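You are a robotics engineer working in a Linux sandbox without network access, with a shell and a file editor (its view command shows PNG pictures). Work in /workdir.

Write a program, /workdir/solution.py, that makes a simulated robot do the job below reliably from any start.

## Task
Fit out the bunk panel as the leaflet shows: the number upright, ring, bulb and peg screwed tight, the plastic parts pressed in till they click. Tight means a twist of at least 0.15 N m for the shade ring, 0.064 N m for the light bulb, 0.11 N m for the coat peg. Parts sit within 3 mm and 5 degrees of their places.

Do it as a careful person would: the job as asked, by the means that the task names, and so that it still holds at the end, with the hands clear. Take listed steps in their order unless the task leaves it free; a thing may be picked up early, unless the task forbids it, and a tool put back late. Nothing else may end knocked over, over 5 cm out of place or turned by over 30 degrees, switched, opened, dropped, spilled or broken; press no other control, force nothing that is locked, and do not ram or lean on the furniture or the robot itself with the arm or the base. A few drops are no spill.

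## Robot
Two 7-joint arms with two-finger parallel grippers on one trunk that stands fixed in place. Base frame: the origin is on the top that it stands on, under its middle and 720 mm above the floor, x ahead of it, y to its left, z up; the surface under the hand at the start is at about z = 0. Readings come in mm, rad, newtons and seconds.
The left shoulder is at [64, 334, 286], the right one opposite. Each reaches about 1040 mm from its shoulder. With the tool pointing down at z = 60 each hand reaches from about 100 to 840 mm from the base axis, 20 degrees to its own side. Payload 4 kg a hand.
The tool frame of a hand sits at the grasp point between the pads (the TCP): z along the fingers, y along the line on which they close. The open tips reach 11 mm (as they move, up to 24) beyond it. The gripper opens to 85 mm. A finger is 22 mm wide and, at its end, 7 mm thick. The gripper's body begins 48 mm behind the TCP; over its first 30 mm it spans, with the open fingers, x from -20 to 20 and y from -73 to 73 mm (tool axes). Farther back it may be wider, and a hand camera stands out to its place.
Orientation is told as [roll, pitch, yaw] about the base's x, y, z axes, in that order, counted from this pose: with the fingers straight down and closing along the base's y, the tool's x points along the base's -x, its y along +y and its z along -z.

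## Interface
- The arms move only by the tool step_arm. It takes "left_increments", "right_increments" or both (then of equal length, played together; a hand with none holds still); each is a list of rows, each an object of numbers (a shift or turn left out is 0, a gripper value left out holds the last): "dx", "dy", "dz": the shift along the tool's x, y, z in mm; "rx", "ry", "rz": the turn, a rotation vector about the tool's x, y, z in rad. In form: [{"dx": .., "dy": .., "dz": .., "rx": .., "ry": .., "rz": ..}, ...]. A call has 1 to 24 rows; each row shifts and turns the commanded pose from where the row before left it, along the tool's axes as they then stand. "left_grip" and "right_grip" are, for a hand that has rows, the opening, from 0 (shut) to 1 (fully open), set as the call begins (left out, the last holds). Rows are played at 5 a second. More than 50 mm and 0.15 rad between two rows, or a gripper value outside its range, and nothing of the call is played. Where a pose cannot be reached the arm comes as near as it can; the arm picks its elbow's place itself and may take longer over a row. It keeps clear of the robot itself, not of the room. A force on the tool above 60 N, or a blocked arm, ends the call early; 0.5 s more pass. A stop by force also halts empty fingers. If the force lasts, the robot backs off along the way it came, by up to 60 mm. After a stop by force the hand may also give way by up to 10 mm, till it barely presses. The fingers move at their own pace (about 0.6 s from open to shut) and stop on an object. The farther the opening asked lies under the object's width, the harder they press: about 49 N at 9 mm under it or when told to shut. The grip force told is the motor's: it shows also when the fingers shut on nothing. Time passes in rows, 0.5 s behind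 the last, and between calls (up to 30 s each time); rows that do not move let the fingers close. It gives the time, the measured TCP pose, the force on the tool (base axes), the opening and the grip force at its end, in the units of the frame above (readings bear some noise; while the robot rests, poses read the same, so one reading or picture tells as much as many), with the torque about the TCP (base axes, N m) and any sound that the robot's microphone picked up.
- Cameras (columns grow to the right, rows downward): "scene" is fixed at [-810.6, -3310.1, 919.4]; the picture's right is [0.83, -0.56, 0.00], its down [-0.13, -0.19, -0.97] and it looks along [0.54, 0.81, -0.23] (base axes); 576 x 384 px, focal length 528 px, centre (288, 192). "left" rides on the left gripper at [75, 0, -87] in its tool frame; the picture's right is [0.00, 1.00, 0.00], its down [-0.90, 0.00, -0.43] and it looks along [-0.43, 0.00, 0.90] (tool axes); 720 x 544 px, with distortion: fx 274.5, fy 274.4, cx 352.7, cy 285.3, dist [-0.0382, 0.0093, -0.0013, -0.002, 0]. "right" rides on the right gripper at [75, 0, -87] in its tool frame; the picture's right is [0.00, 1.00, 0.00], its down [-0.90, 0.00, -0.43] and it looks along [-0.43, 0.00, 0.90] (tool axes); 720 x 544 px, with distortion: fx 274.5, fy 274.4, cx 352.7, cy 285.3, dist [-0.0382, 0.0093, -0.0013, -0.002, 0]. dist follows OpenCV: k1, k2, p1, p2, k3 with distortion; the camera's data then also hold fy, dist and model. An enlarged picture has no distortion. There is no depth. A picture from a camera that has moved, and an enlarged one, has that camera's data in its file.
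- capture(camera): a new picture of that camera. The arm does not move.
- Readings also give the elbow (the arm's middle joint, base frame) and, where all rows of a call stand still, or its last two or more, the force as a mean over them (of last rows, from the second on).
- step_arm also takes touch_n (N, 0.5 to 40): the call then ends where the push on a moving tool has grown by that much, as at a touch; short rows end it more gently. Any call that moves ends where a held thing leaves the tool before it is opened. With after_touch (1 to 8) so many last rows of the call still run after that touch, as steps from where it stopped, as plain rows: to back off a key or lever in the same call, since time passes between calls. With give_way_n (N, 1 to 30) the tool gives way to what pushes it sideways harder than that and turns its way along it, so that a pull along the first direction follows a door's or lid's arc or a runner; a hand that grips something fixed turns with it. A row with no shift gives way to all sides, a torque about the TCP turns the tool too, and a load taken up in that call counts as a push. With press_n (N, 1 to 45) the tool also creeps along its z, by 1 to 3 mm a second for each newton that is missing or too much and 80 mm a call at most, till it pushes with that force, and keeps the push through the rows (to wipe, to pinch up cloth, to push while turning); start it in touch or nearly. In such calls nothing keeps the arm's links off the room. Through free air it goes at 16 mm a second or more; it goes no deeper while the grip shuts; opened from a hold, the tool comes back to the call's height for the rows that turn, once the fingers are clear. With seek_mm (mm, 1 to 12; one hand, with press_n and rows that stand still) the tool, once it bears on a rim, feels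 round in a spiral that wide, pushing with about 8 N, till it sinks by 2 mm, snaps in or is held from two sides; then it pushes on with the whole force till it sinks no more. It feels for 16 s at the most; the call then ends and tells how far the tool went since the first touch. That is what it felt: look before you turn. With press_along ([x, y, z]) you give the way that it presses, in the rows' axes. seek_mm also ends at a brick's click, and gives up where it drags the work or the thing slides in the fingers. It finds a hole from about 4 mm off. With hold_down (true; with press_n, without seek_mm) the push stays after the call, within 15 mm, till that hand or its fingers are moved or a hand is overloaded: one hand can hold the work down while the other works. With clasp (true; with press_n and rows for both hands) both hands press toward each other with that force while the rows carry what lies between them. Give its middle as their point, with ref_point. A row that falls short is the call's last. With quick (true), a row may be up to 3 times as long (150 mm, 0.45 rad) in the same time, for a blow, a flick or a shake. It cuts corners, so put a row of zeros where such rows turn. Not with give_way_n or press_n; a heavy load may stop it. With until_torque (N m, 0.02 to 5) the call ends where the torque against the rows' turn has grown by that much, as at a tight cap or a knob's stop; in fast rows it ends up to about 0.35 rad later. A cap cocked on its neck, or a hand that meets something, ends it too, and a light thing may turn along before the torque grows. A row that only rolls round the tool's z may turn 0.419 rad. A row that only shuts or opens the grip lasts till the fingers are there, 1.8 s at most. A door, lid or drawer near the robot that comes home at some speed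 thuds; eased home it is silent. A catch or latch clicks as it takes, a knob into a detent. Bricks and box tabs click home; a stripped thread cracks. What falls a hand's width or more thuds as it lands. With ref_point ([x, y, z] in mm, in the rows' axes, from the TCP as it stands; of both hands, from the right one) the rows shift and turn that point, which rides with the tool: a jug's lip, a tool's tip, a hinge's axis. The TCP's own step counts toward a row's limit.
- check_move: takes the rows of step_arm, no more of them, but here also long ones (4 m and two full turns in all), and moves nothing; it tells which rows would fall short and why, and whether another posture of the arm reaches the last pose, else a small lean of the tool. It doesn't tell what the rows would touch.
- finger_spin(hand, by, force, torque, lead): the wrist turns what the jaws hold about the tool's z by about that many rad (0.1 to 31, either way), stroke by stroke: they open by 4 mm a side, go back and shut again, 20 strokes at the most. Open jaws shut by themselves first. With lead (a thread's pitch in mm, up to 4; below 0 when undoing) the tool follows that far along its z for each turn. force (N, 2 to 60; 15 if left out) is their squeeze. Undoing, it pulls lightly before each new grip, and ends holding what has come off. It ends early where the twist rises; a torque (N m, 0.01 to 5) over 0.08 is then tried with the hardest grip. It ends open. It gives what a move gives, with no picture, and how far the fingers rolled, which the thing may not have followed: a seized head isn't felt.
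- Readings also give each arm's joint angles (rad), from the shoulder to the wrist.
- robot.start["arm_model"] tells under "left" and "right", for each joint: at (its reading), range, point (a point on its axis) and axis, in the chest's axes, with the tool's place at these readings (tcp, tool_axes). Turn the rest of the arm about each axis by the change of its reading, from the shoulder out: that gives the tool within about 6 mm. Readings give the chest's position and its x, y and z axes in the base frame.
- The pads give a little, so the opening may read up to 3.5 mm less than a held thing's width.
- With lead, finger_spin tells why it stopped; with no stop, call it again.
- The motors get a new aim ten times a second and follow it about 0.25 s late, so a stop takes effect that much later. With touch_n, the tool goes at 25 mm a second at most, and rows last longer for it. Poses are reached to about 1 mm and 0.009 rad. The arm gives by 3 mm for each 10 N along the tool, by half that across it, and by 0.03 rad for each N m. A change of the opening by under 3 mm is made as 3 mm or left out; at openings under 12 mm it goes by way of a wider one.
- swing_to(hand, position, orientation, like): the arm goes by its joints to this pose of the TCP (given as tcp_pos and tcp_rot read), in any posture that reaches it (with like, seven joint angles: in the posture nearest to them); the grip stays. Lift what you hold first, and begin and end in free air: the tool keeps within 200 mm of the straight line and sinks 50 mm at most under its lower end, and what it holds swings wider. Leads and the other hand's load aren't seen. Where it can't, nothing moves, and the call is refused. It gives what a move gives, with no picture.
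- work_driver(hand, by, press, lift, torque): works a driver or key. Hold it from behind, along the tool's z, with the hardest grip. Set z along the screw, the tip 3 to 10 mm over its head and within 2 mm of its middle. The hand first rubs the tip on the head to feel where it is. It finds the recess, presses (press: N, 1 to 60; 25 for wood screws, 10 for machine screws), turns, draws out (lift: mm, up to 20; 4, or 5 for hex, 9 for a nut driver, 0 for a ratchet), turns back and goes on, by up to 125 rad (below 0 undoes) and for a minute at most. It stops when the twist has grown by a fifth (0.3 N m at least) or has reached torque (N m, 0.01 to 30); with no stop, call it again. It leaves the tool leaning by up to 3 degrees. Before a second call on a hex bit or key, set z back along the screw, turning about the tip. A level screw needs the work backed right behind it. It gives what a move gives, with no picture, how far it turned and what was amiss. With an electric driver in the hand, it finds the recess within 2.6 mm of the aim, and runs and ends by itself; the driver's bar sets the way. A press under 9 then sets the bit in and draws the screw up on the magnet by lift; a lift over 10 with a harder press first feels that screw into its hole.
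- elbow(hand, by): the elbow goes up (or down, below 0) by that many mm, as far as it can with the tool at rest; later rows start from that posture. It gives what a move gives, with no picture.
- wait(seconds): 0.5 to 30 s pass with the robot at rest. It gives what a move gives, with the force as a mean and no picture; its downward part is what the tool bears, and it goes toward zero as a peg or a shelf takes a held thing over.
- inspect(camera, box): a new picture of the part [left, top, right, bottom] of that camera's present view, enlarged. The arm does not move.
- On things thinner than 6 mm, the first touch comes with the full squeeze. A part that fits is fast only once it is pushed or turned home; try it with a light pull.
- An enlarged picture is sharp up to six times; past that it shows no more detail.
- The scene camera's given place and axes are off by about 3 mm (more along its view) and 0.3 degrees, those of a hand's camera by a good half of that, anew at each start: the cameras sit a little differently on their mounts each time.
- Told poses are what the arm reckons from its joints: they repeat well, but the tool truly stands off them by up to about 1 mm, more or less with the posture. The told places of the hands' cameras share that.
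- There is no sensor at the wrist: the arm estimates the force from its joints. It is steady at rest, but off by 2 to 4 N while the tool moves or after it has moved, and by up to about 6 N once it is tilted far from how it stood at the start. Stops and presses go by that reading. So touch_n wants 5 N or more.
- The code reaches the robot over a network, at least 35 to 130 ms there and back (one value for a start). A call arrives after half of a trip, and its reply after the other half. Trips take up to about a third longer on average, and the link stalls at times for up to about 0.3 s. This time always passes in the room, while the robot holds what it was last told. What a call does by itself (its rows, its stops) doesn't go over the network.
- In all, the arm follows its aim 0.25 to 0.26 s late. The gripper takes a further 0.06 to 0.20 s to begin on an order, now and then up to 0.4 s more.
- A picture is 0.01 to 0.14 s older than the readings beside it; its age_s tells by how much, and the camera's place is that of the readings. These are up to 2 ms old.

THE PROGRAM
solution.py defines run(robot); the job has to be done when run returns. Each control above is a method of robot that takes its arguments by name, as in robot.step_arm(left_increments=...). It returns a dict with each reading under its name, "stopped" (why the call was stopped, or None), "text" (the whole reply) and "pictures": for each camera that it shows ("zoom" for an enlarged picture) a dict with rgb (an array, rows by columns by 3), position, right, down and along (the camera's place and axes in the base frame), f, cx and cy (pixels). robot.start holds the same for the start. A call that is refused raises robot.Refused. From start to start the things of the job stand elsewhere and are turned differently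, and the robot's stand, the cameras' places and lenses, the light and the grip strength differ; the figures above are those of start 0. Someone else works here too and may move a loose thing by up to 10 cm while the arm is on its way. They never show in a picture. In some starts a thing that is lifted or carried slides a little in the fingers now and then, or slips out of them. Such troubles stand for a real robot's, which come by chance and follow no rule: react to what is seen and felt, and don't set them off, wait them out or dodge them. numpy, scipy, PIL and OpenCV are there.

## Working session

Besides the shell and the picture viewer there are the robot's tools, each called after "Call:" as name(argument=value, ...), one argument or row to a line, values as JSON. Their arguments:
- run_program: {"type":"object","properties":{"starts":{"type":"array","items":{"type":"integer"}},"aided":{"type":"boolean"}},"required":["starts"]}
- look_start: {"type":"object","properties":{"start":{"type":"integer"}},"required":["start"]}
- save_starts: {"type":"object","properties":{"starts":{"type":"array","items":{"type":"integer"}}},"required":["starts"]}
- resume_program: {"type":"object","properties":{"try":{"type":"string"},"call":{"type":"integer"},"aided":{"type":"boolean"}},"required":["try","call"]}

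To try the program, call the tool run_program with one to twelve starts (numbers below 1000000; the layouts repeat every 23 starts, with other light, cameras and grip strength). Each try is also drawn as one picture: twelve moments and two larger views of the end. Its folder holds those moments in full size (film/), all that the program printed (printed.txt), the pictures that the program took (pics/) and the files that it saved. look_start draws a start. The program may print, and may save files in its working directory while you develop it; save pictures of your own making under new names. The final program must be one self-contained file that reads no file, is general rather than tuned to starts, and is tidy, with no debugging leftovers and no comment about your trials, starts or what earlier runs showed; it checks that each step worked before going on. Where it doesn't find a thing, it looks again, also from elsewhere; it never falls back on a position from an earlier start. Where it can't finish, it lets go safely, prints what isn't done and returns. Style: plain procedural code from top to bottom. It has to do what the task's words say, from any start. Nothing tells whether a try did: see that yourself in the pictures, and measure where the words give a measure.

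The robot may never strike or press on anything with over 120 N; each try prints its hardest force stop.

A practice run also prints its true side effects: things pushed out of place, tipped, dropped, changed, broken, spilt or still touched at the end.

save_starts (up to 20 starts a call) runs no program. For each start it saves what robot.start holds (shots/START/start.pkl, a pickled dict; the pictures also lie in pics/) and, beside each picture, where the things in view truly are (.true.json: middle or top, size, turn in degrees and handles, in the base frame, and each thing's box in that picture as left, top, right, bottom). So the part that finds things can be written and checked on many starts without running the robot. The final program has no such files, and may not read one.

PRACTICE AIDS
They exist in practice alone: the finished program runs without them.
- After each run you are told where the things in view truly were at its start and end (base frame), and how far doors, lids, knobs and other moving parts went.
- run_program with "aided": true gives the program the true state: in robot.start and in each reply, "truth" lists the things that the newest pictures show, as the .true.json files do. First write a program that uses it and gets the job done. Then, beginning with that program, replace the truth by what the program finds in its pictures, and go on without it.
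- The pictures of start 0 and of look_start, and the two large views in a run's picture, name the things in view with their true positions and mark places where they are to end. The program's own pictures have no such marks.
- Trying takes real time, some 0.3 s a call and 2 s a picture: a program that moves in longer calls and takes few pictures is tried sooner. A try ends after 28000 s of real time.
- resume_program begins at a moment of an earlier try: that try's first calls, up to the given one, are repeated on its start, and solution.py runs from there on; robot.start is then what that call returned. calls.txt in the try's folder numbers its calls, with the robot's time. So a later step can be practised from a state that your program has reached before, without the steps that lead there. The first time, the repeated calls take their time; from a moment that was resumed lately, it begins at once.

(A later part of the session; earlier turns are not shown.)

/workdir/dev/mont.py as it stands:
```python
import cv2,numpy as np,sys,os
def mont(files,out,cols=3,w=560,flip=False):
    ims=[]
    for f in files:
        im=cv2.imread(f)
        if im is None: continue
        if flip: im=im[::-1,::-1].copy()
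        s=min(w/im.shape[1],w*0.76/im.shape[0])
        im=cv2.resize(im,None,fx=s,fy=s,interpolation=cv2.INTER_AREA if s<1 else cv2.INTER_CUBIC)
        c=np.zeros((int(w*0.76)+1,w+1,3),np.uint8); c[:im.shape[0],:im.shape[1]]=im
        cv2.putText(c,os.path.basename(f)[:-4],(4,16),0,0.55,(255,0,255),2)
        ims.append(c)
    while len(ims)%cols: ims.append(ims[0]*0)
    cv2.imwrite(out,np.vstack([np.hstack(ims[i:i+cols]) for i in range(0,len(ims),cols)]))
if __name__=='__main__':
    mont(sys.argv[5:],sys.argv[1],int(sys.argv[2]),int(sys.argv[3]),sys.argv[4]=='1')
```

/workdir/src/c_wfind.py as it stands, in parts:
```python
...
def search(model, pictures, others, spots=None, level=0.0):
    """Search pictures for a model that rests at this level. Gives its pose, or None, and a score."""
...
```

```bash
cd /workdir && python3 dev/lg.py 019_start3 392 419 -vv | grep -vE "low_way|seen_again|plan_staging|touch_n: 9|swing" | sed -E 's/ M \[[^]]*\]//' | cut -c1-170; grep -E "TEXT" runs/019_start3/log.txt | cut -c1-300; grep -n "60" runs/019_start3/log.txt | grep -i "stopped" | cut -c1-250;  python3 dev/mont.py v/a.png 3 520 0 runs/019_start3/o{40,41}*.jpg
```

```text
392   l 4 -> [220.5,-119.6,107.6] F [-1.4,-0.6,-0.5] gap 50.4 0 
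393  approach black module left cost 3.2 open 48 lean 0/0 base panel from (220 -120 1.1 | 0 0 -120.8) to (342.3 97.6 14.8 | 0.1 0 -90.8)
394   l 1 {left_grip: 0.565} -> [219.8,-120.2,103.9] F [-1.1,0,0.1] gap 47.6 0.1 
396   l 3 {left_grip: 0.235} -> [219.8,-120.3,43.9] F [-1.6,-2.2,-1.3] gap 32 51.7 
397   l 5 -> [220.4,-119.9,78.8] F [-2.1,-0.3,-0.3] gap 32 51.7 part(319.7 -70.1 35.2 | 0.2 0.5 -30) 
398   l 11 -> [341.4,98,77.5] F [-2.2,-1.2,0] gap 32 52.1 part(100.4 47 33.8 | -0.2 -0.2 -0.1) 
399   l 1 -> [343.2,96.7,78.7] F [-2.5,-0.7,0] gap 32 51.4 part(101.4 49.1 35 | 0.2 0.1 -0.2) 
400  held black module a0.88 (0 0.3 0.2 | 0 0.2 0.1)
401  base panel a0.77 change (-0.6 -0.1 -0.4 | 0 0 0)
401  base panel a0.84 change (-0.1 0 0.3 | 0 0.2 0)
402   l 2 -> [341.7,97.5,72.2] F [-1.7,-0.4,0.4] gap 32 51.6 part(100.9 47 28.8 | -0.3 0.1 0.3) 
403   l 1 -> [343.2,97.6,72.4] F [-2.7,-0.1,-0.2] gap 32 51.8 part(101.1 48.8 29 | 0.1 -0.3 -0.2) 
404   l 1 -> [342.6,96.7,72.3] F [-1.6,0.9,-1] gap 32 51.3 part(101.7 47.9 28.9 | -0.3 0.1 0.3) 
405   l 1 -> [342.3,98,72.6] F [-1.8,0.5,-1.2] gap 32 51.6 part(100.4 48.2 29.2 | 0.5 0.1 -0.1) 
406   l 8 {touch_n: 7} -> [342.8,97.6,69.5] F [-2.9,0.4,-0.5] gap 32 51.5 part(100.8 48.7 26.1 | 0.5 0.1 -0.1) @4 touch 
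407   l 6 {press_n: 10,seek_mm: 4} -> [337.5,95.5,62.3] F [-4.6,-11.1,5.2] gap 32 51.7 part(103.7 43.4 18.9 | 0.5 -0.8 -0.4) {the left tool went since the first touch: [-
408   l 4 {press_n: 3} -> [337.5,95.3,62.3] F [-1.4,-4.3,3.9] gap 32 52.5 part(103.6 43.4 18.9 | 0.5 -0.4 -0.3) 
409   l 6 {press_n: 15} -> [337.5,95.1,62.2] F [-3.7,-2.3,16.4] gap 32 51.8 part(103.7 43.4 18.8 | 0.5 -0.3 -0.1) 
410   l 6 {press_n: 30} -> [337.9,95,57.7] F [-5.2,1.4,30.4] gap 32 52.1 part(103.8 43.4 14.3 | -0.1 -0.3 0) {heard: snap,}
411   l 4 {press_n: 18} -> [337.9,95,57.7] F [-2.2,-1.7,17.8] gap 32 52.2 part(103.8 43.4 14.3 | -0.1 -0.3 0.1) 
412   l 4 {press_n: 9} -> [337.9,95,57.7] F [-0.6,-3.3,8.4] gap 32 52 part(103.8 43.4 14.3 | -0.1 -0.3 0.1) 
413   l 4 {press_n: 3} -> [337.9,95,57.7] F [-0.8,-2.8,3.9] gap 32 51.6 part(103.8 43.4 14.3 | -0.1 -0.3 0.1) 
414   l 3 {left_grip: 0.482} -> [337.9,95.1,57.7] F [-1.5,-0.3,-1.8] gap 40.8 0.1 
415   l 5 -> [336.4,97.6,120] F [-1.3,-0.7,-0.5] gap 40.8 0 
416   l 1 -> [338.3,95.4,122.2] F [-1.7,-0.6,-1.4] gap 40.8 0.1 
418  base panel a0.84 change (1.5 -3.1 -0.4 | -0.1 -0.1 -0.8)
418  base panel a0.86 change (0 0 0.6 | 0 0.1 0)
418  seated black module 0.85 (1.8 -0.2 0.3 | -0.3 -2.9 0.9)
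418 997s ===== tile
[407 984]       TEXT left joints allow a turn about the tool's z of: [3.316, -5.236] | the left tool went since the first touch: [-5.0, -1.8, -7.1] | stops so far: 2
427:[460 1065]     step_arm l 9 {'touch_n': 7} -> [239.1, 114.5, 79.7] F [-2.4, -1.0, 0.8] M [0.17, -0.2, 0.03] gap 9.2 51.9  part(85.1 -54.5 9.0 | -0.3 0.2 0.0) stopped in row 9 (left hand): touch {'stops so far': 2}
509:[522 1160]     step_arm l 9 {'touch_n': 7} -> [257.4, 199.6, 116.3] F [-0.8, 0.7, 2.7] M [-0.09, -0.35, 0.08] gap 0.0 41.5  stopped in row 7 (left hand): touch {'stops so far': 2}
```

View /workdir/v/a.png

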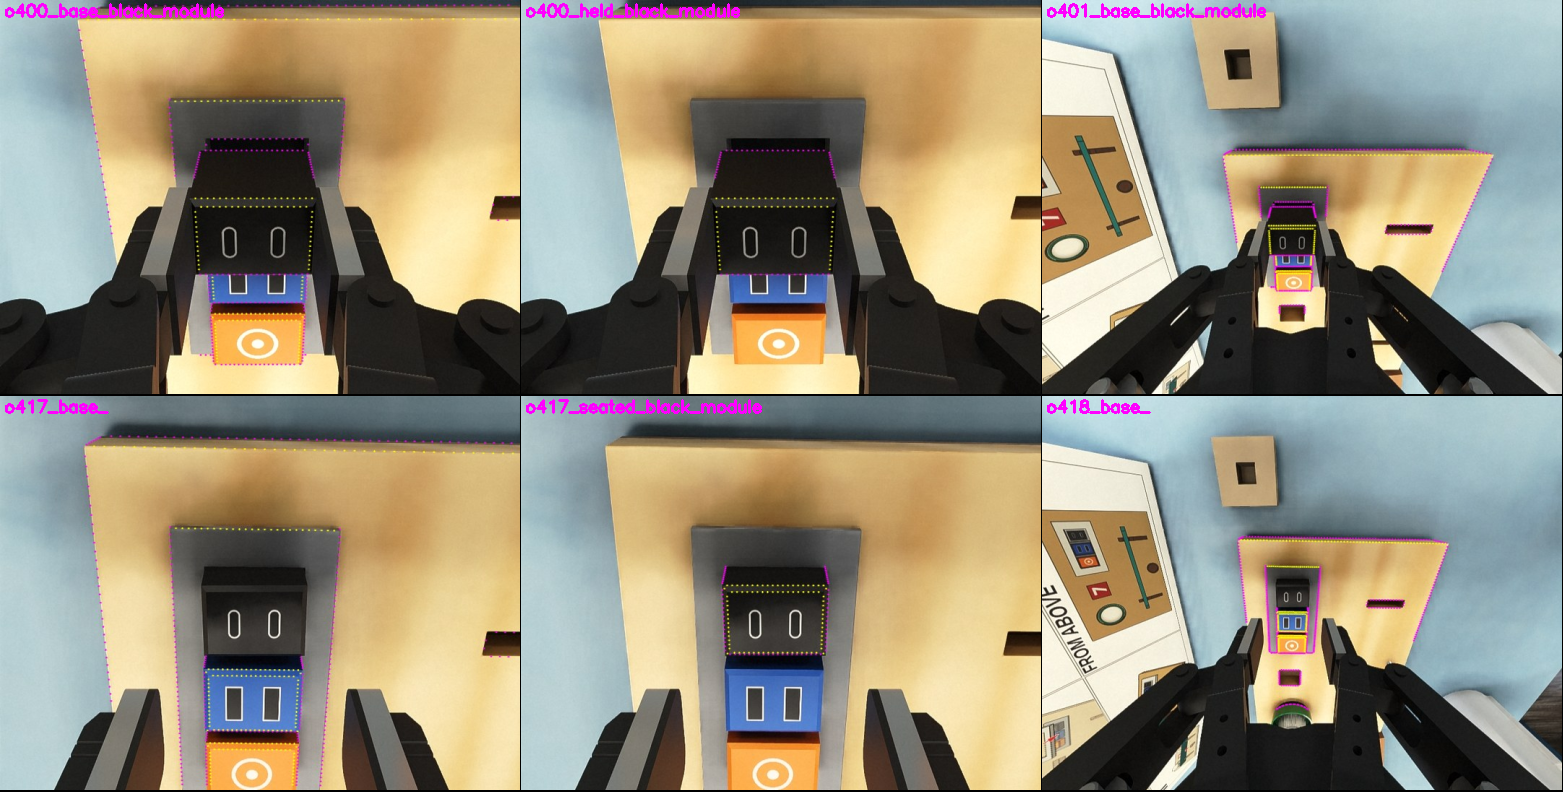

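```bash
cd /workdir && python3 - <<'EOF'
import re,numpy as np
seats={'holder':(-98,46),'frame':(72,48),'orange module':(43,48),'blue module':(72,48),'black module':(101,48),'cover':(72,48),'peg':(0,-78),'tile':(-28,50),'ledge':(0,-36)}
for run in ('018_start3','019_start3'):
    name=None; seq=None
    for l in open(f'runs/{run}/log.txt'):
        m=re.search(r'===== (.*)',l)
        if m: name=m.group(1)
        if 'measure_base panel' in l: seq=[]
        m=re.search(r'step_arm (\w) (\d+) (\{.*?\}) .*part\((\S+) (\S+) (\S+)',l)
        if m and seq is not None:
            x,y,z=map(float,m.groups()[3:]); s=seats.get(name,(np.sign(x)*85,-54))
            seq.append('%s(%.1f %.1f %.0f)'%('T' if 'touch' in m.group(3) else '',x-s[0],y-s[1],z))
            if 'touch' in m.group(3):
                if abs(x-s[0])<9 and abs(y-s[1])<9: print(m.group(1),name,*seq)
                seq=None
EOF
grep -E "^\[(52[3-9])" runs/019_start3/log.txt | cut -c1-220
```

```text
l cover (0.6 -0.3 46) (-0.5 0.2 46) (0.4 -0.4 46) (-0.8 0.1 46) T(0.3 0.2 29)
r peg (-0.1 0.0 38) T(-0.1 -0.3 28)
l tile (0.1 0.4 26) T(0.3 0.1 14)
l left bracket (1.3 0.6 26) (-0.9 -0.5 26) (0.0 0.5 26) (0.8 -0.2 26) T(0.5 -0.6 9)
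l right bracket (-1.0 -0.4 27) (-0.4 0.9 26) (0.9 -0.4 26) (-0.9 -0.4 27) T(-0.3 -0.7 9)
l ledge (0.4 0.6 82) (-0.3 0.3 82) (0.8 0.8 82) (0.2 -0.1 82) T(-0.0 0.5 23)
l frame (-0.1 0.0 26) T(0.4 0.3 12)
r orange module (-0.7 0.0 29) (-0.2 0.2 30) (-0.1 -0.6 28) (0.7 0.7 29) T(0.0 0.8 17)
r frame (-0.1 -0.9 26) (-0.1 0.7 26) T(-0.1 0.3 11)
r orange module (-0.9 0.2 29) (-0.7 -0.1 29) (1.0 0.4 29) (-0.3 -0.5 29) T(-0.4 0.2 23)
l blue module (-0.7 -0.4 29) (0.8 1.3 29) (-0.2 -1.5 30) (0.0 0.3 29) T(-0.1 0.0 24)
l black module (-0.1 -1.0 29) (0.1 0.8 29) (0.7 -0.1 29) (-0.6 0.2 29) T(-0.2 0.7 26)
l tile (0.3 0.7 26) (0.3 -1.1 26) (0.1 0.4 26) (-0.7 -0.5 25) T(0.0 -0.2 13)
l left bracket (-0.3 -0.9 27) (0.6 0.2 25) (0.6 0.0 26) (0.1 -0.6 25) T(0.1 -0.5 9)
l right bracket (0.5 -0.3 26) T(0.5 -0.8 9)
l ledge (-0.6 0.0 82) (0.4 -0.6 83) (-0.8 0.2 81) (0.9 0.0 82) T(0.1 -0.1 24)
[523 1162]     step_arm l 6 {'press_n': 15, 'give_way_n': 3} -> [257.8, 199.6, 116.2] F [-2.1, 1.9, 16.8] M [0.1, -0.12, 0.02] gap 0.0 42.4   {'stops so far': 2}
[524 1164]     step_arm l 6 {'press_n': 30, 'give_way_n': 3} -> [257.9, 199.5, 116.2] F [-2.0, 2.0, 31.4] M [0.12, 0.09, -0.02] gap 0.0 41.5   {'stops so far': 2}
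[525 1165]     step_arm l 6 {'press_n': 45, 'give_way_n': 3} -> [257.6, 199.5, 116.1] F [-2.7, 0.0, 44.9] M [0.27, 0.01, 0.0] gap 0.0 42.0   {'stops so far': 2}
[526 1167]     step_arm l 5 {} -> [258.6, 199.5, 116.3] F [-0.8, -1.4, 3.3] M [0.14, -0.12, -0.11] gap 0.0 41.3  stopped in row 5 (left hand): the force on the tool passed its limit at 61 N (the readings are from  {'stop
[527 1169]     step_arm l 4 {'press_n': 30, 'give_way_n': 3} -> [259.3, 199.3, 116.2] F [-3.0, 2.6, 31.1] M [0.25, -0.03, -0.11] gap 0.0 41.8   {'stops so far': '3, the hardest at 61 N'}
[528 1170]     step_arm l 4 {'press_n': 18, 'give_way_n': 3} -> [259.4, 199.4, 116.3] F [-2.7, -0.4, 19.1] M [0.12, -0.11, -0.11] gap 0.0 41.6   {'stops so far': '3, the hardest at 61 N'}
[529 1172]     step_arm l 4 {'press_n': 9, 'give_way_n': 3} -> [258.8, 199.5, 116.1] F [-2.6, -1.1, 10.8] M [0.05, -0.21, -0.13] gap 0.0 41.7   {'stops so far': '3, the hardest at 61 N'}
```

```bash
cd /workdir; ls; wc -l src/*.py; cat mk.sh
```

```text
dev
log.txt
mk.sh
pics
runs
shots
solution.py
src
start0
summ.py
summ.txt
v
   84 src/a_head.py
  157 src/b_shapes.py
  181 src/c_vision.py
  170 src/c_wfind.py
  130 src/d_kin.py
  201 src/e_travel.py
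  204 src/f_look.py
  193 src/g_plan.py
  220 src/h_handle.py
  201 src/i_fit.py
 1741 total
#!/bin/bash
cd /workdir; cat src/*.py dev/log.py "$@" > solution.py; python3 -c "import solution"
```

```bash
cd /workdir; cat src/a_head.py src/b_shapes.py
```

```text
"""Fit out the bunk panel as the leaflet shows.

Lengths are in mm and angles in rad. A pose is a 4 x 4 matrix in the base frame.
Each part is modelled by convex solids and is found by matching that model to pictures from the
hand cameras. A part is stood upright where needed, taken from above and measured in the fingers
before it is pressed or screwed home.
"""
from functools import lru_cache
from itertools import islice, product
from types import SimpleNamespace

import cv2
import numpy as np
from scipy.optimize import least_squares
from scipy.spatial import ConvexHull
from scipy.spatial.transform import Rotation

X, Y, Z = np.eye(3)
HANDS = ("left", "right")


class Trouble(Exception):
    """A step did not go as planned."""


# ---------------------------------------------------------------- poses

def shift(x=0.0, y=0.0, z=0.0):
    pose = np.eye(4)
    pose[:3, 3] = x, y, z
    return pose


def turn(axis, angle=1.0):
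    pose = np.eye(4)
    pose[:3, :3] = cv2.Rodrigues(np.asarray(axis, float) * angle)[0]
    return pose


def inverse(pose):
    return np.linalg.inv(pose)


def apply(pose, points):
    return np.asarray(points, float) @ pose[:3, :3].T + pose[:3, 3]


def unit(vector):
    return vector / np.maximum(np.linalg.norm(vector, axis=-1, keepdims=True), 1e-9)


def rotation_between(a, b):
    """The rotation vector, in the axes of a, that turns pose a into pose b."""
    return Rotation.from_matrix(a[:3, :3].T @ b[:3, :3]).as_rotvec()


def distance(a, b):
    return float(np.linalg.norm(a[:3, 3] - b[:3, 3]))


def angle_between(a, b):
    return float(np.arccos(np.clip((np.sum(a[:3, :3] * b[:3, :3]) - 1) / 2, -1, 1)))


def heading_of(pose):
    return np.arctan2(pose[1, 0], pose[0, 0])


def between(a, b, share):
    """The pose part of the way along the straight move from a to b."""
    return shift(*((b[:3, 3] - a[:3, 3]) * share)) @ a @ turn(rotation_between(a, b), share)


def wrap(angle):
    return (angle + np.pi) % (2 * np.pi) - np.pi


def nudge(step):
    """A pose from a shift and a rotation vector."""
    return shift(*step[:3]) @ turn(step[3:])


DOWN = turn(Y, np.pi)


# ---------------------------------------------------------------- shapes

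def box(length, width, low, high, x=0.0, y=0.0):
    return np.array([[x + i * length / 2, y + j * width / 2, z]
                     for i in (-1, 1) for j in (-1, 1) for z in (low, high)])


def plug(length, width, high):
    """A box with a lead-in chamfer at its foot."""
    return np.vstack([box(length, width, 1.5, high), box(length - 3, width - 3, 0, 1.5)])


def circle(radius, z, x=0.0, y=0.0, corners=32):
    angles = np.arange(corners) * 2 * np.pi / corners
    return np.column_stack([x + radius * np.cos(angles), y + radius * np.sin(angles), np.full(corners, z)])


def lathe(*profile):
    return np.vstack([circle(radius, z) for radius, z in profile])


def rectangle(length, width, z, x=0.0, y=0.0):
    return box(length, width, z, z, x, y)[[0, 4, 6, 2]]


def plate(outline, thickness, across):
    """An upright plate from its outline; it is thin along the axis numbered `across`."""
    return np.vstack([np.insert(np.array(outline, float), across, side * thickness / 2, axis=1) for side in (-1, 1)])


def solid(points):
    hull = ConvexHull(points)
    return SimpleNamespace(points=hull.points[hull.vertices], planes=np.unique(hull.equations.round(5), axis=0))


def creases(points):
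    """The edges of a convex solid: both ends and the normals of both faces."""
    hull = ConvexHull(points)
    normals = hull.equations[:, :3]
    for i, neighbours in enumerate(hull.neighbors):
        for corner, j in enumerate(neighbours):
            if i < j and normals[i] @ normals[j] < 0.9999:
                yield *hull.points[np.delete(hull.simplices[i], corner)], normals[i], normals[j]


def lying(corners, middle, axis, angle):
    """A body turned over by this angle, resting on the level with its middle over the origin."""
    pose = turn(axis, angle)
    x, y, _ = apply(pose, middle)
    return shift(-x, -y, -apply(pose, corners)[:, 2].min()) @ pose


def stable_rests(corners, middle, symmetry):
    """The ways in which a body can lie on a level top."""
    angles, rests = np.radians(np.arange(360)), []
    for axis in (Y,) if symmetry >= 4 else (Y, X):
        ups = Rotation.from_rotvec(-angles[:, None] * axis).apply(Z)
        height = ((middle - corners) @ ups.T).max(axis=0)
        lowest = np.all([height <= np.roll(height, i) for i in range(-10, 11)], axis=0)
        for i in np.flatnonzero(lowest):
            if (symmetry == 1 or i <= 180) and (axis is Y or i % 180):
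                rests.append(lying(corners, middle, axis, angles[i]))
    return rests


def shape(colour, symmetry, solids, marks=(), holes=(), spacing=1.5):
    """A model from convex solids, with outlines of marks and holes on its level faces.

    `symmetry` tells how many times in a full turn about its z it looks the same.
    """
    edges = [edge for points in solids for edge in creases(points)]
    for line in (*marks, *holes):
        normal = Z if line[0, 2] > 0 else -Z
        edges += [(a, b, normal, normal) for a, b in zip(line, np.roll(line, 1, axis=0))]
    samples = []
    for a, b, first, second in edges:
        count = max(1, int(np.linalg.norm(b - a) / spacing) - 1)
        samples += [(a + (b - a) * t, unit(b - a), first, second) for t in np.arange(1, count + 1) / (count + 1)]
    corners = np.vstack(solids)
    middle = np.average([points.mean(axis=0) for points in solids], axis=0,
                        weights=[ConvexHull(points).volume for points in solids])
    return SimpleNamespace(colour=colour, symmetry=symmetry, solids=[solid(points) for points in solids],
                           holes=list(holes), edges=np.array(samples), corners=corners, middle=middle,
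                           radius=np.linalg.norm(corners - middle, axis=1).max(),
                           rests=stable_rests(corners, middle, symmetry))


ROUND = 24
PANEL_TOP = 24.0
LAMP_AT, TILE_AT, FRAME_AT, STUD_AT = (-98.0, 46.0), (-28.0, 50.0), (72.0, 48.0), (0.0, -78.0)
SLOT_X, SLOT_Y, BAY_PITCH = 85.0, -54.0, 29.0
MODULES = ("orange module", "blue module", "black module")
BRACKETS = ("left bracket", "right bracket")

MODULE_BODY = np.vstack([box(24, 32, 1.5, 28.5), box(21, 29, 0, 30)])
END_FOR_END = shift(z=30) @ turn(Y, np.pi)
GLOBE = [(22.5 * np.cos(a), 53.5 + 22.5 * np.sin(a)) for a in np.radians(np.arange(-78, 79, 13))]
SEVEN = np.array([[-9.4, 12.4, 23], [9.5, 12.4, 23], [9.5, 8.1, 23], [0.5, -12.6, 23], [-5.6, -12.6, 23],
                  [3.2, 7.4, 23], [-9.4, 7.4, 23]])
BRACKET = shape("brown", 1, [
    plug(9, 40, 15),
    plate([(-30, 15), (13, 15), (13, 71), (3, 71), (-30, 27)], 9, 0),
    plate([(13, 15), (23, 15), (23, 43), (13, 43)], 9, 0),
    plate([(23, 15), (34, 15), (34, 71), (23, 71)], 9, 0)])

SHAPES = {
    "leaflet": shape("paper", 2, [plate([(-96, 0), (96, 0), (0, 265)], 420, 0)], spacing=8.0),
    "panel": shape("pine", 1, [box(300, 200, 0, PANEL_TOP), lathe((3, 24), (3, 36)) + [*STUD_AT, 0]], spacing=3.0, holes=[
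        rectangle(28.6, 28.6, PANEL_TOP, *LAMP_AT), rectangle(28.6, 28.6, PANEL_TOP, *TILE_AT),
        rectangle(92.6, 42.6, PANEL_TOP, *FRAME_AT), rectangle(9.6, 40.6, PANEL_TOP, -SLOT_X, SLOT_Y),
        rectangle(9.6, 40.6, PANEL_TOP, SLOT_X, SLOT_Y)]),
    "block": shape("tan", 2, [box(244, 144, 0, 18)], spacing=4.0),
    "ledge": shape("teal", 2, [
        plate([(-115, 28), (115, 28), (115, 58), (105, 68), (-105, 68), (-115, 58)], 9, 1),
        box(160, 9, 0, 28), box(25, 9, 0, 28, -102.5), box(25, 9, 0, 28, 102.5)], spacing=3.0),
    **{name: BRACKET for name in BRACKETS},
    "cover": shape("white", 2, [np.vstack([box(114, 58, 0, 11), box(112, 56, 0, 12)])], spacing=2.0,
                   holes=[rectangle(83.6, 33.6, 12)]),
    "frame": shape("grey", 2, [plug(92, 42, 14), box(108, 54, 14, 17)], spacing=2.0,
                   holes=[rectangle(24.6, 32.6, 17, i * BAY_PITCH) for i in (-1, 0, 1)]),
    "shade": shape("green", ROUND, [lathe((28.3, 0), (29.4, 13))], marks=[circle(13.4, 0), circle(27.3, 13)],
                   holes=[circle(13.4, 2)]),
    "tile": shape("red", 4, [plug(28, 28, 12), box(35.5, 35.5, 12.3, 22.7)]),
    "holder": shape("black", 4, [plug(28, 28, 14), lathe((24, 14), (24, 21), (23, 22)),
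                                 lathe((13, 22), (13, 46.8), (11.8, 48))], marks=[circle(9, 48)]),
    **{name: shape(name.split()[0], 2, [MODULE_BODY]) for name in MODULES},
    "stand": shape("pine", 4, [box(48, 48, 0, 22)], holes=[rectangle(15.3, 15.3, 22)]),
    "bulb": shape("white", ROUND, [lathe((3, 0), (6.7, 3.3), (6.7, 20.8)), lathe((8.3, 20.8), (18.3, 42)),
                                   lathe(*GLOBE, (0.5, 76))], spacing=3.0),
    "ring": shape("white", ROUND, [lathe((18.6, 0), (18.6, 22))], holes=[circle(13.3, 22)]),
    "peg": shape("brown", ROUND, [lathe((11, 0), (11, 14), (8.3, 23)),
                                  lathe((8.3, 23), (15, 27), (15, 37), (12, 40))]),
}
SHAPES["bulb"].rests = [shift(z=4)] + [lying(SHAPES["bulb"].corners, SHAPES["bulb"].middle, Y, np.radians(angle))
                                       for angle in (71, 98)]
for fixed in ("leaflet", "panel", "block", "stand"):
    SHAPES[fixed].rests = [np.eye(4)]

MAST = [lathe((51, 0), (51, 55)), box(90, 76, 50, 90), box(210, 58, 85, 110, -31),
        np.vstack([circle(18, 105), circle(30, 780, -170)])]
COLUMNS = [lathe(*profile) + [60, y, 0] for y in (-330, 330) for profile in (((48, 0), (48, 200)), ((50, 170), (85, 250), (85, 340)))]
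FIXTURES = shape(None, 1, MAST + COLUMNS, spacing=100.0)


def tip_reach(gap):
    """How far the finger tips stand out beyond the TCP at this opening."""
    return 11 + 57.15 * (np.sqrt(1 - ((gap / 2 - 5.3) / 57.15) ** 2) - 0.759)


def gripper_solids(gap):
    """The pads, fingers, links and palm in the tool's frame."""
    tip, half = tip_reach(gap), gap / 2
    right = [box(22, 7.5, tip - 38, tip, 0, half + 3.5), box(15, 8, tip - 45, tip - 6, 0, half + 11),
             np.vstack([box(40, 38, tip - 48, tip - 40, 0, half + 15), box(40, 66, -76, -75, 0, 38)])]
    return [solid(points * [1, side, 1]) for points in right for side in (-1, 1)] + [solid(box(32, 64, -76, -49))]
```

```bash
cd /workdir; cat src/c_vision.py src/c_wfind.py
```

```text
# ---------------------------------------------------------------- pictures

def project(picture, points):
    local = (points - picture.pose[:3, 3]) @ picture.pose[:3, :3]
    return picture.f * local[..., :2] / np.maximum(local[..., 2:], 5.0) + picture.centre


def on_level(picture, pixel, height):
    """Where the ray through a pixel meets the level at this height."""
    ray = picture.pose[:3, :3] @ np.r_[(np.asarray(pixel) - picture.centre) / picture.f, 1.0]
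    return picture.pose[:3, 3] + ray * (height - picture.pose[2, 3]) / min(ray[2], -0.05)


def camera_pose(data):
    pose = np.eye(4)
    pose[:3] = np.column_stack([data["right"], data["down"], data["along"], data["position"]])
    return pose


def lens_of(data):
    return SimpleNamespace(size=np.array(data["rgb"].shape[1::-1], float), f=data["f"],
                           centre=np.array([data["cx"], data["cy"]]))


def take_picture(job, hand, points=None, margin=0.0):
    """An undistorted picture from a hand: its whole view, or enlarged round these points."""
    lens = job.lenses[hand]
    size = lens.size
    low, high = np.zeros(2), size
    if points is not None:
        view = SimpleNamespace(pose=tool_pose(job, hand) @ job.mount[hand], f=lens.f, centre=lens.centre)
        pixels = np.clip(project(view, np.vstack([points + s * margin * a for a in (X, Y) for s in (-1, 1)])), 0, size)
        half = size / 2 * np.clip(np.max(np.ptp(pixels, axis=0) / size) * 1.1, 0.18, 1)
        middle = np.clip((pixels.min(axis=0) + pixels.max(axis=0)) / 2, half, size - half)
        low, high = middle - half, middle + half
    data = job.robot.inspect(camera=hand, box=[int(v) for v in (*low, *high)])["pictures"]["zoom"]
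    told = camera_pose(data)
    return SimpleNamespace(rgb=np.asarray(data["rgb"], np.float32), f=data["f"], told=told, hand=hand,
                           centre=np.array([data["cx"], data["cy"]]) - 0.5, pose=told @ job.camera_error[hand],
                           tool=told @ inverse(job.mount[hand]), gripper=gripper_solids(finger_gap(job, hand)),
                           colours=None)


def paint(mask, pixels, value):
    corners = cv2.convexHull(np.clip(pixels * 8, -1e6, 1e6).round().astype(np.int32))
    cv2.fillConvexPoly(mask, corners, value, shift=3)


def paint_solids(mask, picture, solids, pose, value):
    for body in solids:
        points = apply(pose, body.points)
        ahead = (points - picture.pose[:3, 3]) @ picture.pose[:3, 2] > 5
        if ahead.sum() > 2:
            paint(mask, project(picture, points[ahead]), value)


# ---------------------------------------------------------------- measuring by edges

def hidden(eye, points, solids, pose, swell):
    """Which points these solids, grown by `swell` mm, hide from the eye."""
    eye, points = apply(inverse(pose), eye), apply(inverse(pose), points)
    result = np.zeros(len(points), bool)
    for body in solids:
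        height = body.planes[:, :3] @ eye + body.planes[:, 3] - swell
        rate = (points - eye) @ body.planes[:, :3].T
        crossing = -height / np.where(np.abs(rate) < 1e-9, 1e-9, rate)
        enters = np.where(rate < 0, crossing, 0).max(axis=1)
        leaves = np.where(rate >= 0, crossing, 1).min(axis=1)
        result |= enters < np.minimum(leaves, 1)
    return result


def visible_edges(model, pose, picture, others):
    """Points on the model's edges that the picture shows, the edges' normals there, and weights."""
    points, along, first, second = model.edges.transpose(1, 0, 2)
    eye = picture.pose[:3, 3]
    sight = unit(apply(inverse(pose), eye) - points)
    facing_first, facing_second = np.sum(sight * first, axis=1), np.sum(sight * second, axis=1)
    bend = np.sum(first * second, axis=1)
    outline, drawn = facing_first * facing_second < 0, bend > 0.99995
    inner = ((bend < 0.85) | drawn) & (facing_first > 0.1) & (facing_second > 0.1)
    chosen = np.flatnonzero(outline | inner)
    places = apply(pose, points[chosen])
    pixels = project(picture, places)
    keep = np.all((pixels > 6) & (pixels < np.array(picture.rgb.shape[1::-1]) - 6), axis=1)
    chosen, places = chosen[keep], places[keep]
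    beside = apply(pose, points[chosen] + 0.3 * unit(first[chosen] + second[chosen]))
    keep = ~hidden(eye, beside, model.solids, pose, 0.0)
    keep &= ~hidden(eye, places, picture.gripper, picture.tool, 0.8)
    for other, other_pose in others:
        keep &= ~hidden(eye, beside, other.solids, other_pose, 0.1)
    chosen, places = chosen[keep], places[keep]
    tangent = unit(project(picture, apply(pose, points[chosen] + along[chosen])) - project(picture, places))
    return points[chosen], tangent[:, ::-1] * [1, -1], np.where(outline | drawn, 1.0, 0.5)[chosen]


def edge_strength(picture, pixels, normals, offsets):
    """The change of colour across each edge point, at these offsets along its normal."""
    def colours(across):
        total = 0
        for along in (-3, -1.5, 0, 1.5, 3):
            at = (pixels + along * normals[:, ::-1] * [1, -1])[:, None] + across[:, None] * normals[:, None]
            total += cv2.remap(picture.rgb, at.astype(np.float32), None, cv2.INTER_LINEAR,
                               borderMode=cv2.BORDER_REPLICATE)
        return total / 5
    return np.linalg.norm(colours(offsets + 1.0) - colours(offsets - 1.0), axis=2)


def match_edges(model, pose, picture, others, reach):
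    """Pair the model's visible edge points with the picture's edges within `reach` mm."""
    points, normals, weights = visible_edges(model, pose, picture, others)
    if len(points) < 5:
        return None
    places = apply(pose, points)
    pixels = project(picture, places)
    scale = picture.f / np.median((places - picture.pose[:3, 3]) @ picture.pose[:3, 2])
    span = max(reach * scale, 2.0)
    offsets = np.linspace(-span, span, 41)
    strength = edge_strength(picture, pixels, normals, offsets)
    before, here, after = strength[:, :-2], strength[:, 1:-1], strength[:, 2:]
    worth = ((here >= before) & (here > after)) * here / (here + 25) * np.exp(-2 * (offsets[1:-1] / span) ** 2)
    best = np.arange(len(points)), worth.argmax(axis=1)
    fine = (after[best] - before[best]) / np.maximum(4 * here[best] - 2 * before[best] - 2 * after[best], 1e-6)
    found = offsets[1:-1][best[1]] + np.clip(fine, -0.5, 0.5) * (offsets[1] - offsets[0])
    clear = (worth[best] > 0) * here[best] ** 2 / (here[best] ** 2 + 10 ** 2)
    return SimpleNamespace(picture=picture, points=points, normals=normals, weights=weights, clear=clear, scale=scale,
                           span=span, strength=strength, level=np.sum(pixels * normals, axis=1), found=found)


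def edge_shift(match, pose):
    """How many pixels each matched point moves along its normal when the model takes this pose."""
    return np.sum(project(match.picture, apply(pose, match.points)) * match.normals, axis=1) - match.level


def measure(model, pose, pictures, spread, others=(), axes=np.eye(4), reach=4.0):
    """Fit a model's edges to pictures.

    `spread` tells how far the given pose may be off, in shift and turn about these axes.
    Gives the pose and the share of the model's edges that the pictures bear out.
    """
    frame = axes.copy()
    frame[:3, 3] = apply(pose, model.middle)

    def posed(step):
        return frame @ nudge(step * spread) @ inverse(frame) @ pose

    def linearised(step, within):
        matches = [m for m in (match_edges(model, posed(step), p, others, within) for p in pictures) if m]
        probes = [posed(step + 0.01 * e) for e in np.eye(6)]
        return matches, [np.column_stack([edge_shift(m, probe) for probe in probes]) / 0.01 for m in matches]

    step = np.zeros(6)
    matches, slopes = linearised(step, reach)
    random = np.random.default_rng(0)
    for width in (0.8, 0.4, 0.2, 0.1):
        trials = step + width * random.normal(size=(500, 6)) * np.linspace(0, 1, 500)[:, None] ** 0.3
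        score = -0.003 * np.sum(trials ** 2, axis=1)
        for m, slope in zip(matches, slopes):
            soft = cv2.GaussianBlur(m.strength / (m.strength + 25), (0, 1), 0.3 + 2.5 * width)
            index = np.clip(np.rint(20 + 20 * trials @ slope.T / m.span), 0, 40).astype(int)
            score += soft[np.arange(len(soft)), index] @ m.weights / sum(k.weights.sum() for k in matches)
        step = trials[score.argmax()]
    agreement = 0.0
    for within in (reach / 2.5, 1.0, 0.8):
        matches, slopes = linearised(step, within)
        if not matches:
            return pose, 0.0
        slope = np.vstack([s / m.scale for m, s in zip(matches, slopes)])
        wanted = np.concatenate([m.found / m.scale for m in matches])
        trust = np.concatenate([m.weights * m.clear for m in matches])
        noise = np.concatenate([np.full(len(m.found), max(0.3, 0.8 / m.scale, within / 3)) for m in matches])
        change = np.zeros(6)
        for _ in range(6):
            closeness = 1 / (1 + ((wanted - slope @ change) / noise) ** 2)
            weight = trust * closeness ** 2 / noise ** 2
            change = np.linalg.solve(slope.T * weight @ slope + np.eye(6), slope.T @ (weight * wanted) - step)
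        step = step + change
        agreement = float(trust @ closeness / sum(m.weights.sum() for m in matches))
    return posed(step), agreement



# ---------------------------------------------------------------- finding by colour

TABLE_LOW, TABLE_HIGH = np.array([-70, -800]), np.array([760, 850])
TABLE_COLOUR = np.array([160, 195, 220], np.float32) / 255
HUE_SATURATION_VALUE = {
    "red": ((-20, 12), (0.15, 1), (0.2, 2)), "orange": ((16, 62), (0.4, 1), (0.4, 2)),
    "brown": ((5, 30), (0.25, 1), (0.08, 0.62)), "tan": ((15, 36), (0.3, 0.8), (0.3, 1.1)),
    "pine": ((31, 100), (0.1, 0.58), (0.3, 2)), "green": ((120, 165), (0.25, 1), (0.08, 0.8)),
    "teal": ((162, 194), (0.3, 1), (0.12, 1.1)), "blue": ((212, 232), (0.45, 1), (0.2, 2)),
    "black": ((-30, 330), (0, 0.5), (0, 0.42)), "grey": ((-30, 330), (0, 0.19), (0.15, 0.92))}


def on_table(points):
    return bool(np.all((points[..., :2] > TABLE_LOW) & (points[..., :2] < TABLE_HIGH)))


def colour_masks(picture):
    """A mask for each colour, judged against the table nearby so that light and colour cast drop out."""
    rgb = cv2.GaussianBlur(picture.rgb, (0, 0), 0.8) + 1
    red, green, blue = rgb.transpose(2, 0, 1)
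    tint = 1 - red / blue
    bluish = (tint > 0.07) & (tint < 0.45) & (green > red) & (green < 1.06 * blue) & (blue > 70)
    if bluish.mean() < 0.01:
        table = TABLE_COLOUR * 255
    else:
        usual = np.median(rgb[bluish], axis=0)
        alike = (bluish & (np.abs(tint / (1 - usual[0] / usual[2]) - 1) < 0.45)).astype(np.float32)[..., None]
        sums = cv2.blur(cv2.blur(np.dstack([rgb * alike, alike]), (61, 61)), (61, 61))
        table = (sums[..., :3] + 0.05 * usual) / (sums[..., 3:] + 0.05)
    hue, saturation, value = cv2.cvtColor(rgb / table * TABLE_COLOUR, cv2.COLOR_RGB2HSV).transpose(2, 0, 1)
    tones = (hue + 30) % 360 - 30, saturation, value
    masks = {colour: np.all([(tone >= low) & (tone <= high) for tone, (low, high) in zip(tones, limits)], axis=0)
             for colour, limits in HUE_SATURATION_VALUE.items()}
    paleness = 1 - tint / (1 - table[..., 0] / table[..., 2])
    masks["white"] = (paleness > 0.45) & (saturation < 0.2) & (value > 0.8)
    paper = (paleness > 0.6) & (saturation < 0.2) & (value > 0.65)
    masks["paper"] = paper | (masks["pine"] & (cv2.blur(paper.astype(np.float32), (61, 61)) > 0.2))
    masks["table"] = (np.abs(hue - 207) < 18) & (np.abs(saturation - 0.27) < 0.15) & (value > 0.45)
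    return masks


def free_view(picture, others):
    """The part of a picture that neither the robot nor these things hide."""
    mask = np.ones(picture.rgb.shape[:2], np.uint8)
    paint_solids(mask, picture, picture.gripper, picture.tool, 0)
    mask = cv2.erode(mask, np.ones((7, 7)))
    for model, pose in [(FIXTURES, np.eye(4)), *others]:
        paint_solids(mask, picture, model.solids, pose, 0)
    return cv2.erode(mask, np.ones((3, 3))) > 0


def coloured_view(picture, model, free):
    """The model's colour in a picture, at a size that just shows the model's shape."""
    if picture.colours is None:
        picture.colours = colour_masks(picture)
    size = min(1.0, 30 * picture.pose[2, 3] / (picture.f * model.radius))
    coloured, free = (cv2.resize(mask.astype(np.float32), None, fx=size, fy=size, interpolation=cv2.INTER_AREA)
                      for mask in (picture.colours[model.colour] & free, free))
    return SimpleNamespace(pose=picture.pose, f=picture.f * size, centre=(picture.centre + 0.5) * size - 0.5,
                           coloured=coloured, free=free)


def colour_contrast(model, pose, views):
    """How much more of the model's colour there is within its outline than just round it."""
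    total, seen = 0.0, 0.0
    for view in views:
        corners = apply(pose, model.corners)
        if ((corners - view.pose[:3, 3]) @ view.pose[:3, 2]).min() < -0.5 * model.radius:
            continue
        pixels = project(view, corners)
        low = np.maximum(pixels.min(axis=0) - 5, 0).astype(int)
        high = np.minimum(pixels.max(axis=0) + 6, view.free.shape[::-1]).astype(int)
        if np.any(high - low < 8):
            continue
        window = SimpleNamespace(pose=view.pose, f=view.f, centre=view.centre - low)
        inside = np.zeros((high - low)[::-1], np.uint8)
        paint_solids(inside, window, model.solids, pose, 1)
        around = cv2.dilate(inside, np.ones((7, 7))) - inside
        whole = inside.sum()
        for hole in model.holes if pose[2, 2] > 0.9 else ():
            paint(inside, project(window, apply(pose, hole)), 0)
        coloured, free = (image[low[1]:high[1], low[0]:high[0]] for image in (view.coloured, view.free))
        shown = np.vdot(free, inside)
        weight = shown / (inside.sum() + 1) * np.sqrt(whole)
        total += weight * (np.vdot(coloured, inside) / (shown + 1) - np.vdot(coloured, around) / (np.vdot(free, around) + 1))
        seen += weight
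    return total / (seen + 5)


def coloured_spots(model, views, height):
    """Places on the table where a view shows a patch of the model's colour, the likeliest first."""
    spots = []
    for view in views:
        patches = cv2.morphologyEx((view.coloured > 0.5).astype(np.uint8), cv2.MORPH_CLOSE, np.ones((3, 3)))
        _, _, stats, middles = cv2.connectedComponentsWithStats(patches)
        for area, middle in zip(stats[1:, cv2.CC_STAT_AREA], middles[1:]):
            spot = on_level(view, middle, height)
            share = area * (np.linalg.norm(spot - view.pose[:3, 3]) / view.f / model.radius) ** 2
            if area > 15 and 0.08 < share < 9 and on_table(spot):
                spots.append((abs(np.log(share / 1.5)), spot[:2]))
    chosen = []
    for _, spot in sorted(spots, key=lambda entry: entry[0]):
        if all(np.linalg.norm(spot - other) > 0.4 * model.radius for other in chosen):
            chosen.append(spot)
    return chosen[:30]


def climb(model, pose, views):
    """Slide and turn a model on its level till its outline suits the colours best."""
    best = colour_contrast(model, pose, views)
    for step in model.radius * np.array([0.25, 0.1, 0.04]):
        for _ in range(8):
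            middle = shift(*apply(pose, model.middle))
            moves = [shift(*(sign * step * axis)) for axis in (X, Y) for sign in (-1, 1)]
            moves += [middle @ turn(Z, sign * step / model.radius) @ inverse(middle) for sign in (-1, 1)]
            scores = [colour_contrast(model, change @ pose, views) for change in moves]
            if max(scores) <= best:
                break
            best, pose = max(scores), moves[np.argmax(scores)] @ pose
    return pose, best


def best_turned(model, rest, spot, views):
    """The model in this rest at this spot, turned the way that suits the colours best."""
    span = 2 * np.pi / (model.symmetry if abs(rest[2, 2]) > 0.99 else 1)
    poses = [shift(*spot) @ turn(Z, yaw) @ rest for yaw in np.arange(0, span - 0.01, np.pi / 8)]
    return max(((pose, colour_contrast(model, pose, views)) for pose in poses), key=lambda entry: entry[1])


def colour_views(model, pictures, others, level=0.0):
    masked = [(other, pose) for other, pose in others
              if other.colour == model.colour or (other.radius > 130 and (level == 0 or other.colour == "paper"))]
    return [coloured_view(picture, model, free_view(picture, masked)) for picture in pictures]


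def search(model, pictures, others, spots=None, level=0.0):
    """Search pictures for a model that rests at this level. Gives its pose, or None, and a score."""
    def leading(entries, count):
        return sorted(entries, key=lambda entry: -entry[1])[:count]

    views = colour_views(model, pictures, others, level)
    if spots is None:
        spots = coloured_spots(model, views, level + min(model.middle[2], 25))
    guesses = [leading([best_turned(model, rest, (*spot, level), views) for rest in model.rests], 1)[0]
               for spot in spots]
    best, best_score = None, 0.0
    for lead, lead_contrast in leading([climb(model, pose, views) for pose, _ in leading(guesses, 8)], 4):
        if lead_contrast < 1.2 * best_score:
            break
        spot = (*apply(lead, model.middle)[:2], level)
        for rest in model.rests:
            pose, contrast = climb(model, best_turned(model, rest, spot, views)[0], views)
            if contrast < 0.6 * lead_contrast:
                continue
            slack = 0.04 * model.radius + 2
            spread = np.array([slack, slack, 1.0, 0.003, 0.003, 2 * slack / model.radius])
            middle = shift(*apply(pose, model.middle))
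            for yaw in np.arange(4) * np.pi / 2:
                guess = middle @ turn(Z, yaw) @ inverse(middle) @ pose
                if colour_contrast(model, guess, views) < 0.75 * contrast:
                    continue
                found, agreement = measure(model, guess, pictures, spread, others, reach=slack)
                score = colour_contrast(model, found, views) * agreement * (1.0 if found[2, 2] > 0.9 else 0.85)
                if score > best_score and on_table(apply(found, model.corners)):
                    best, best_score = found, score
                if model.symmetry >= 4 and abs(rest[2, 2]) > 0.99:
                    break
    return best, best_score
```

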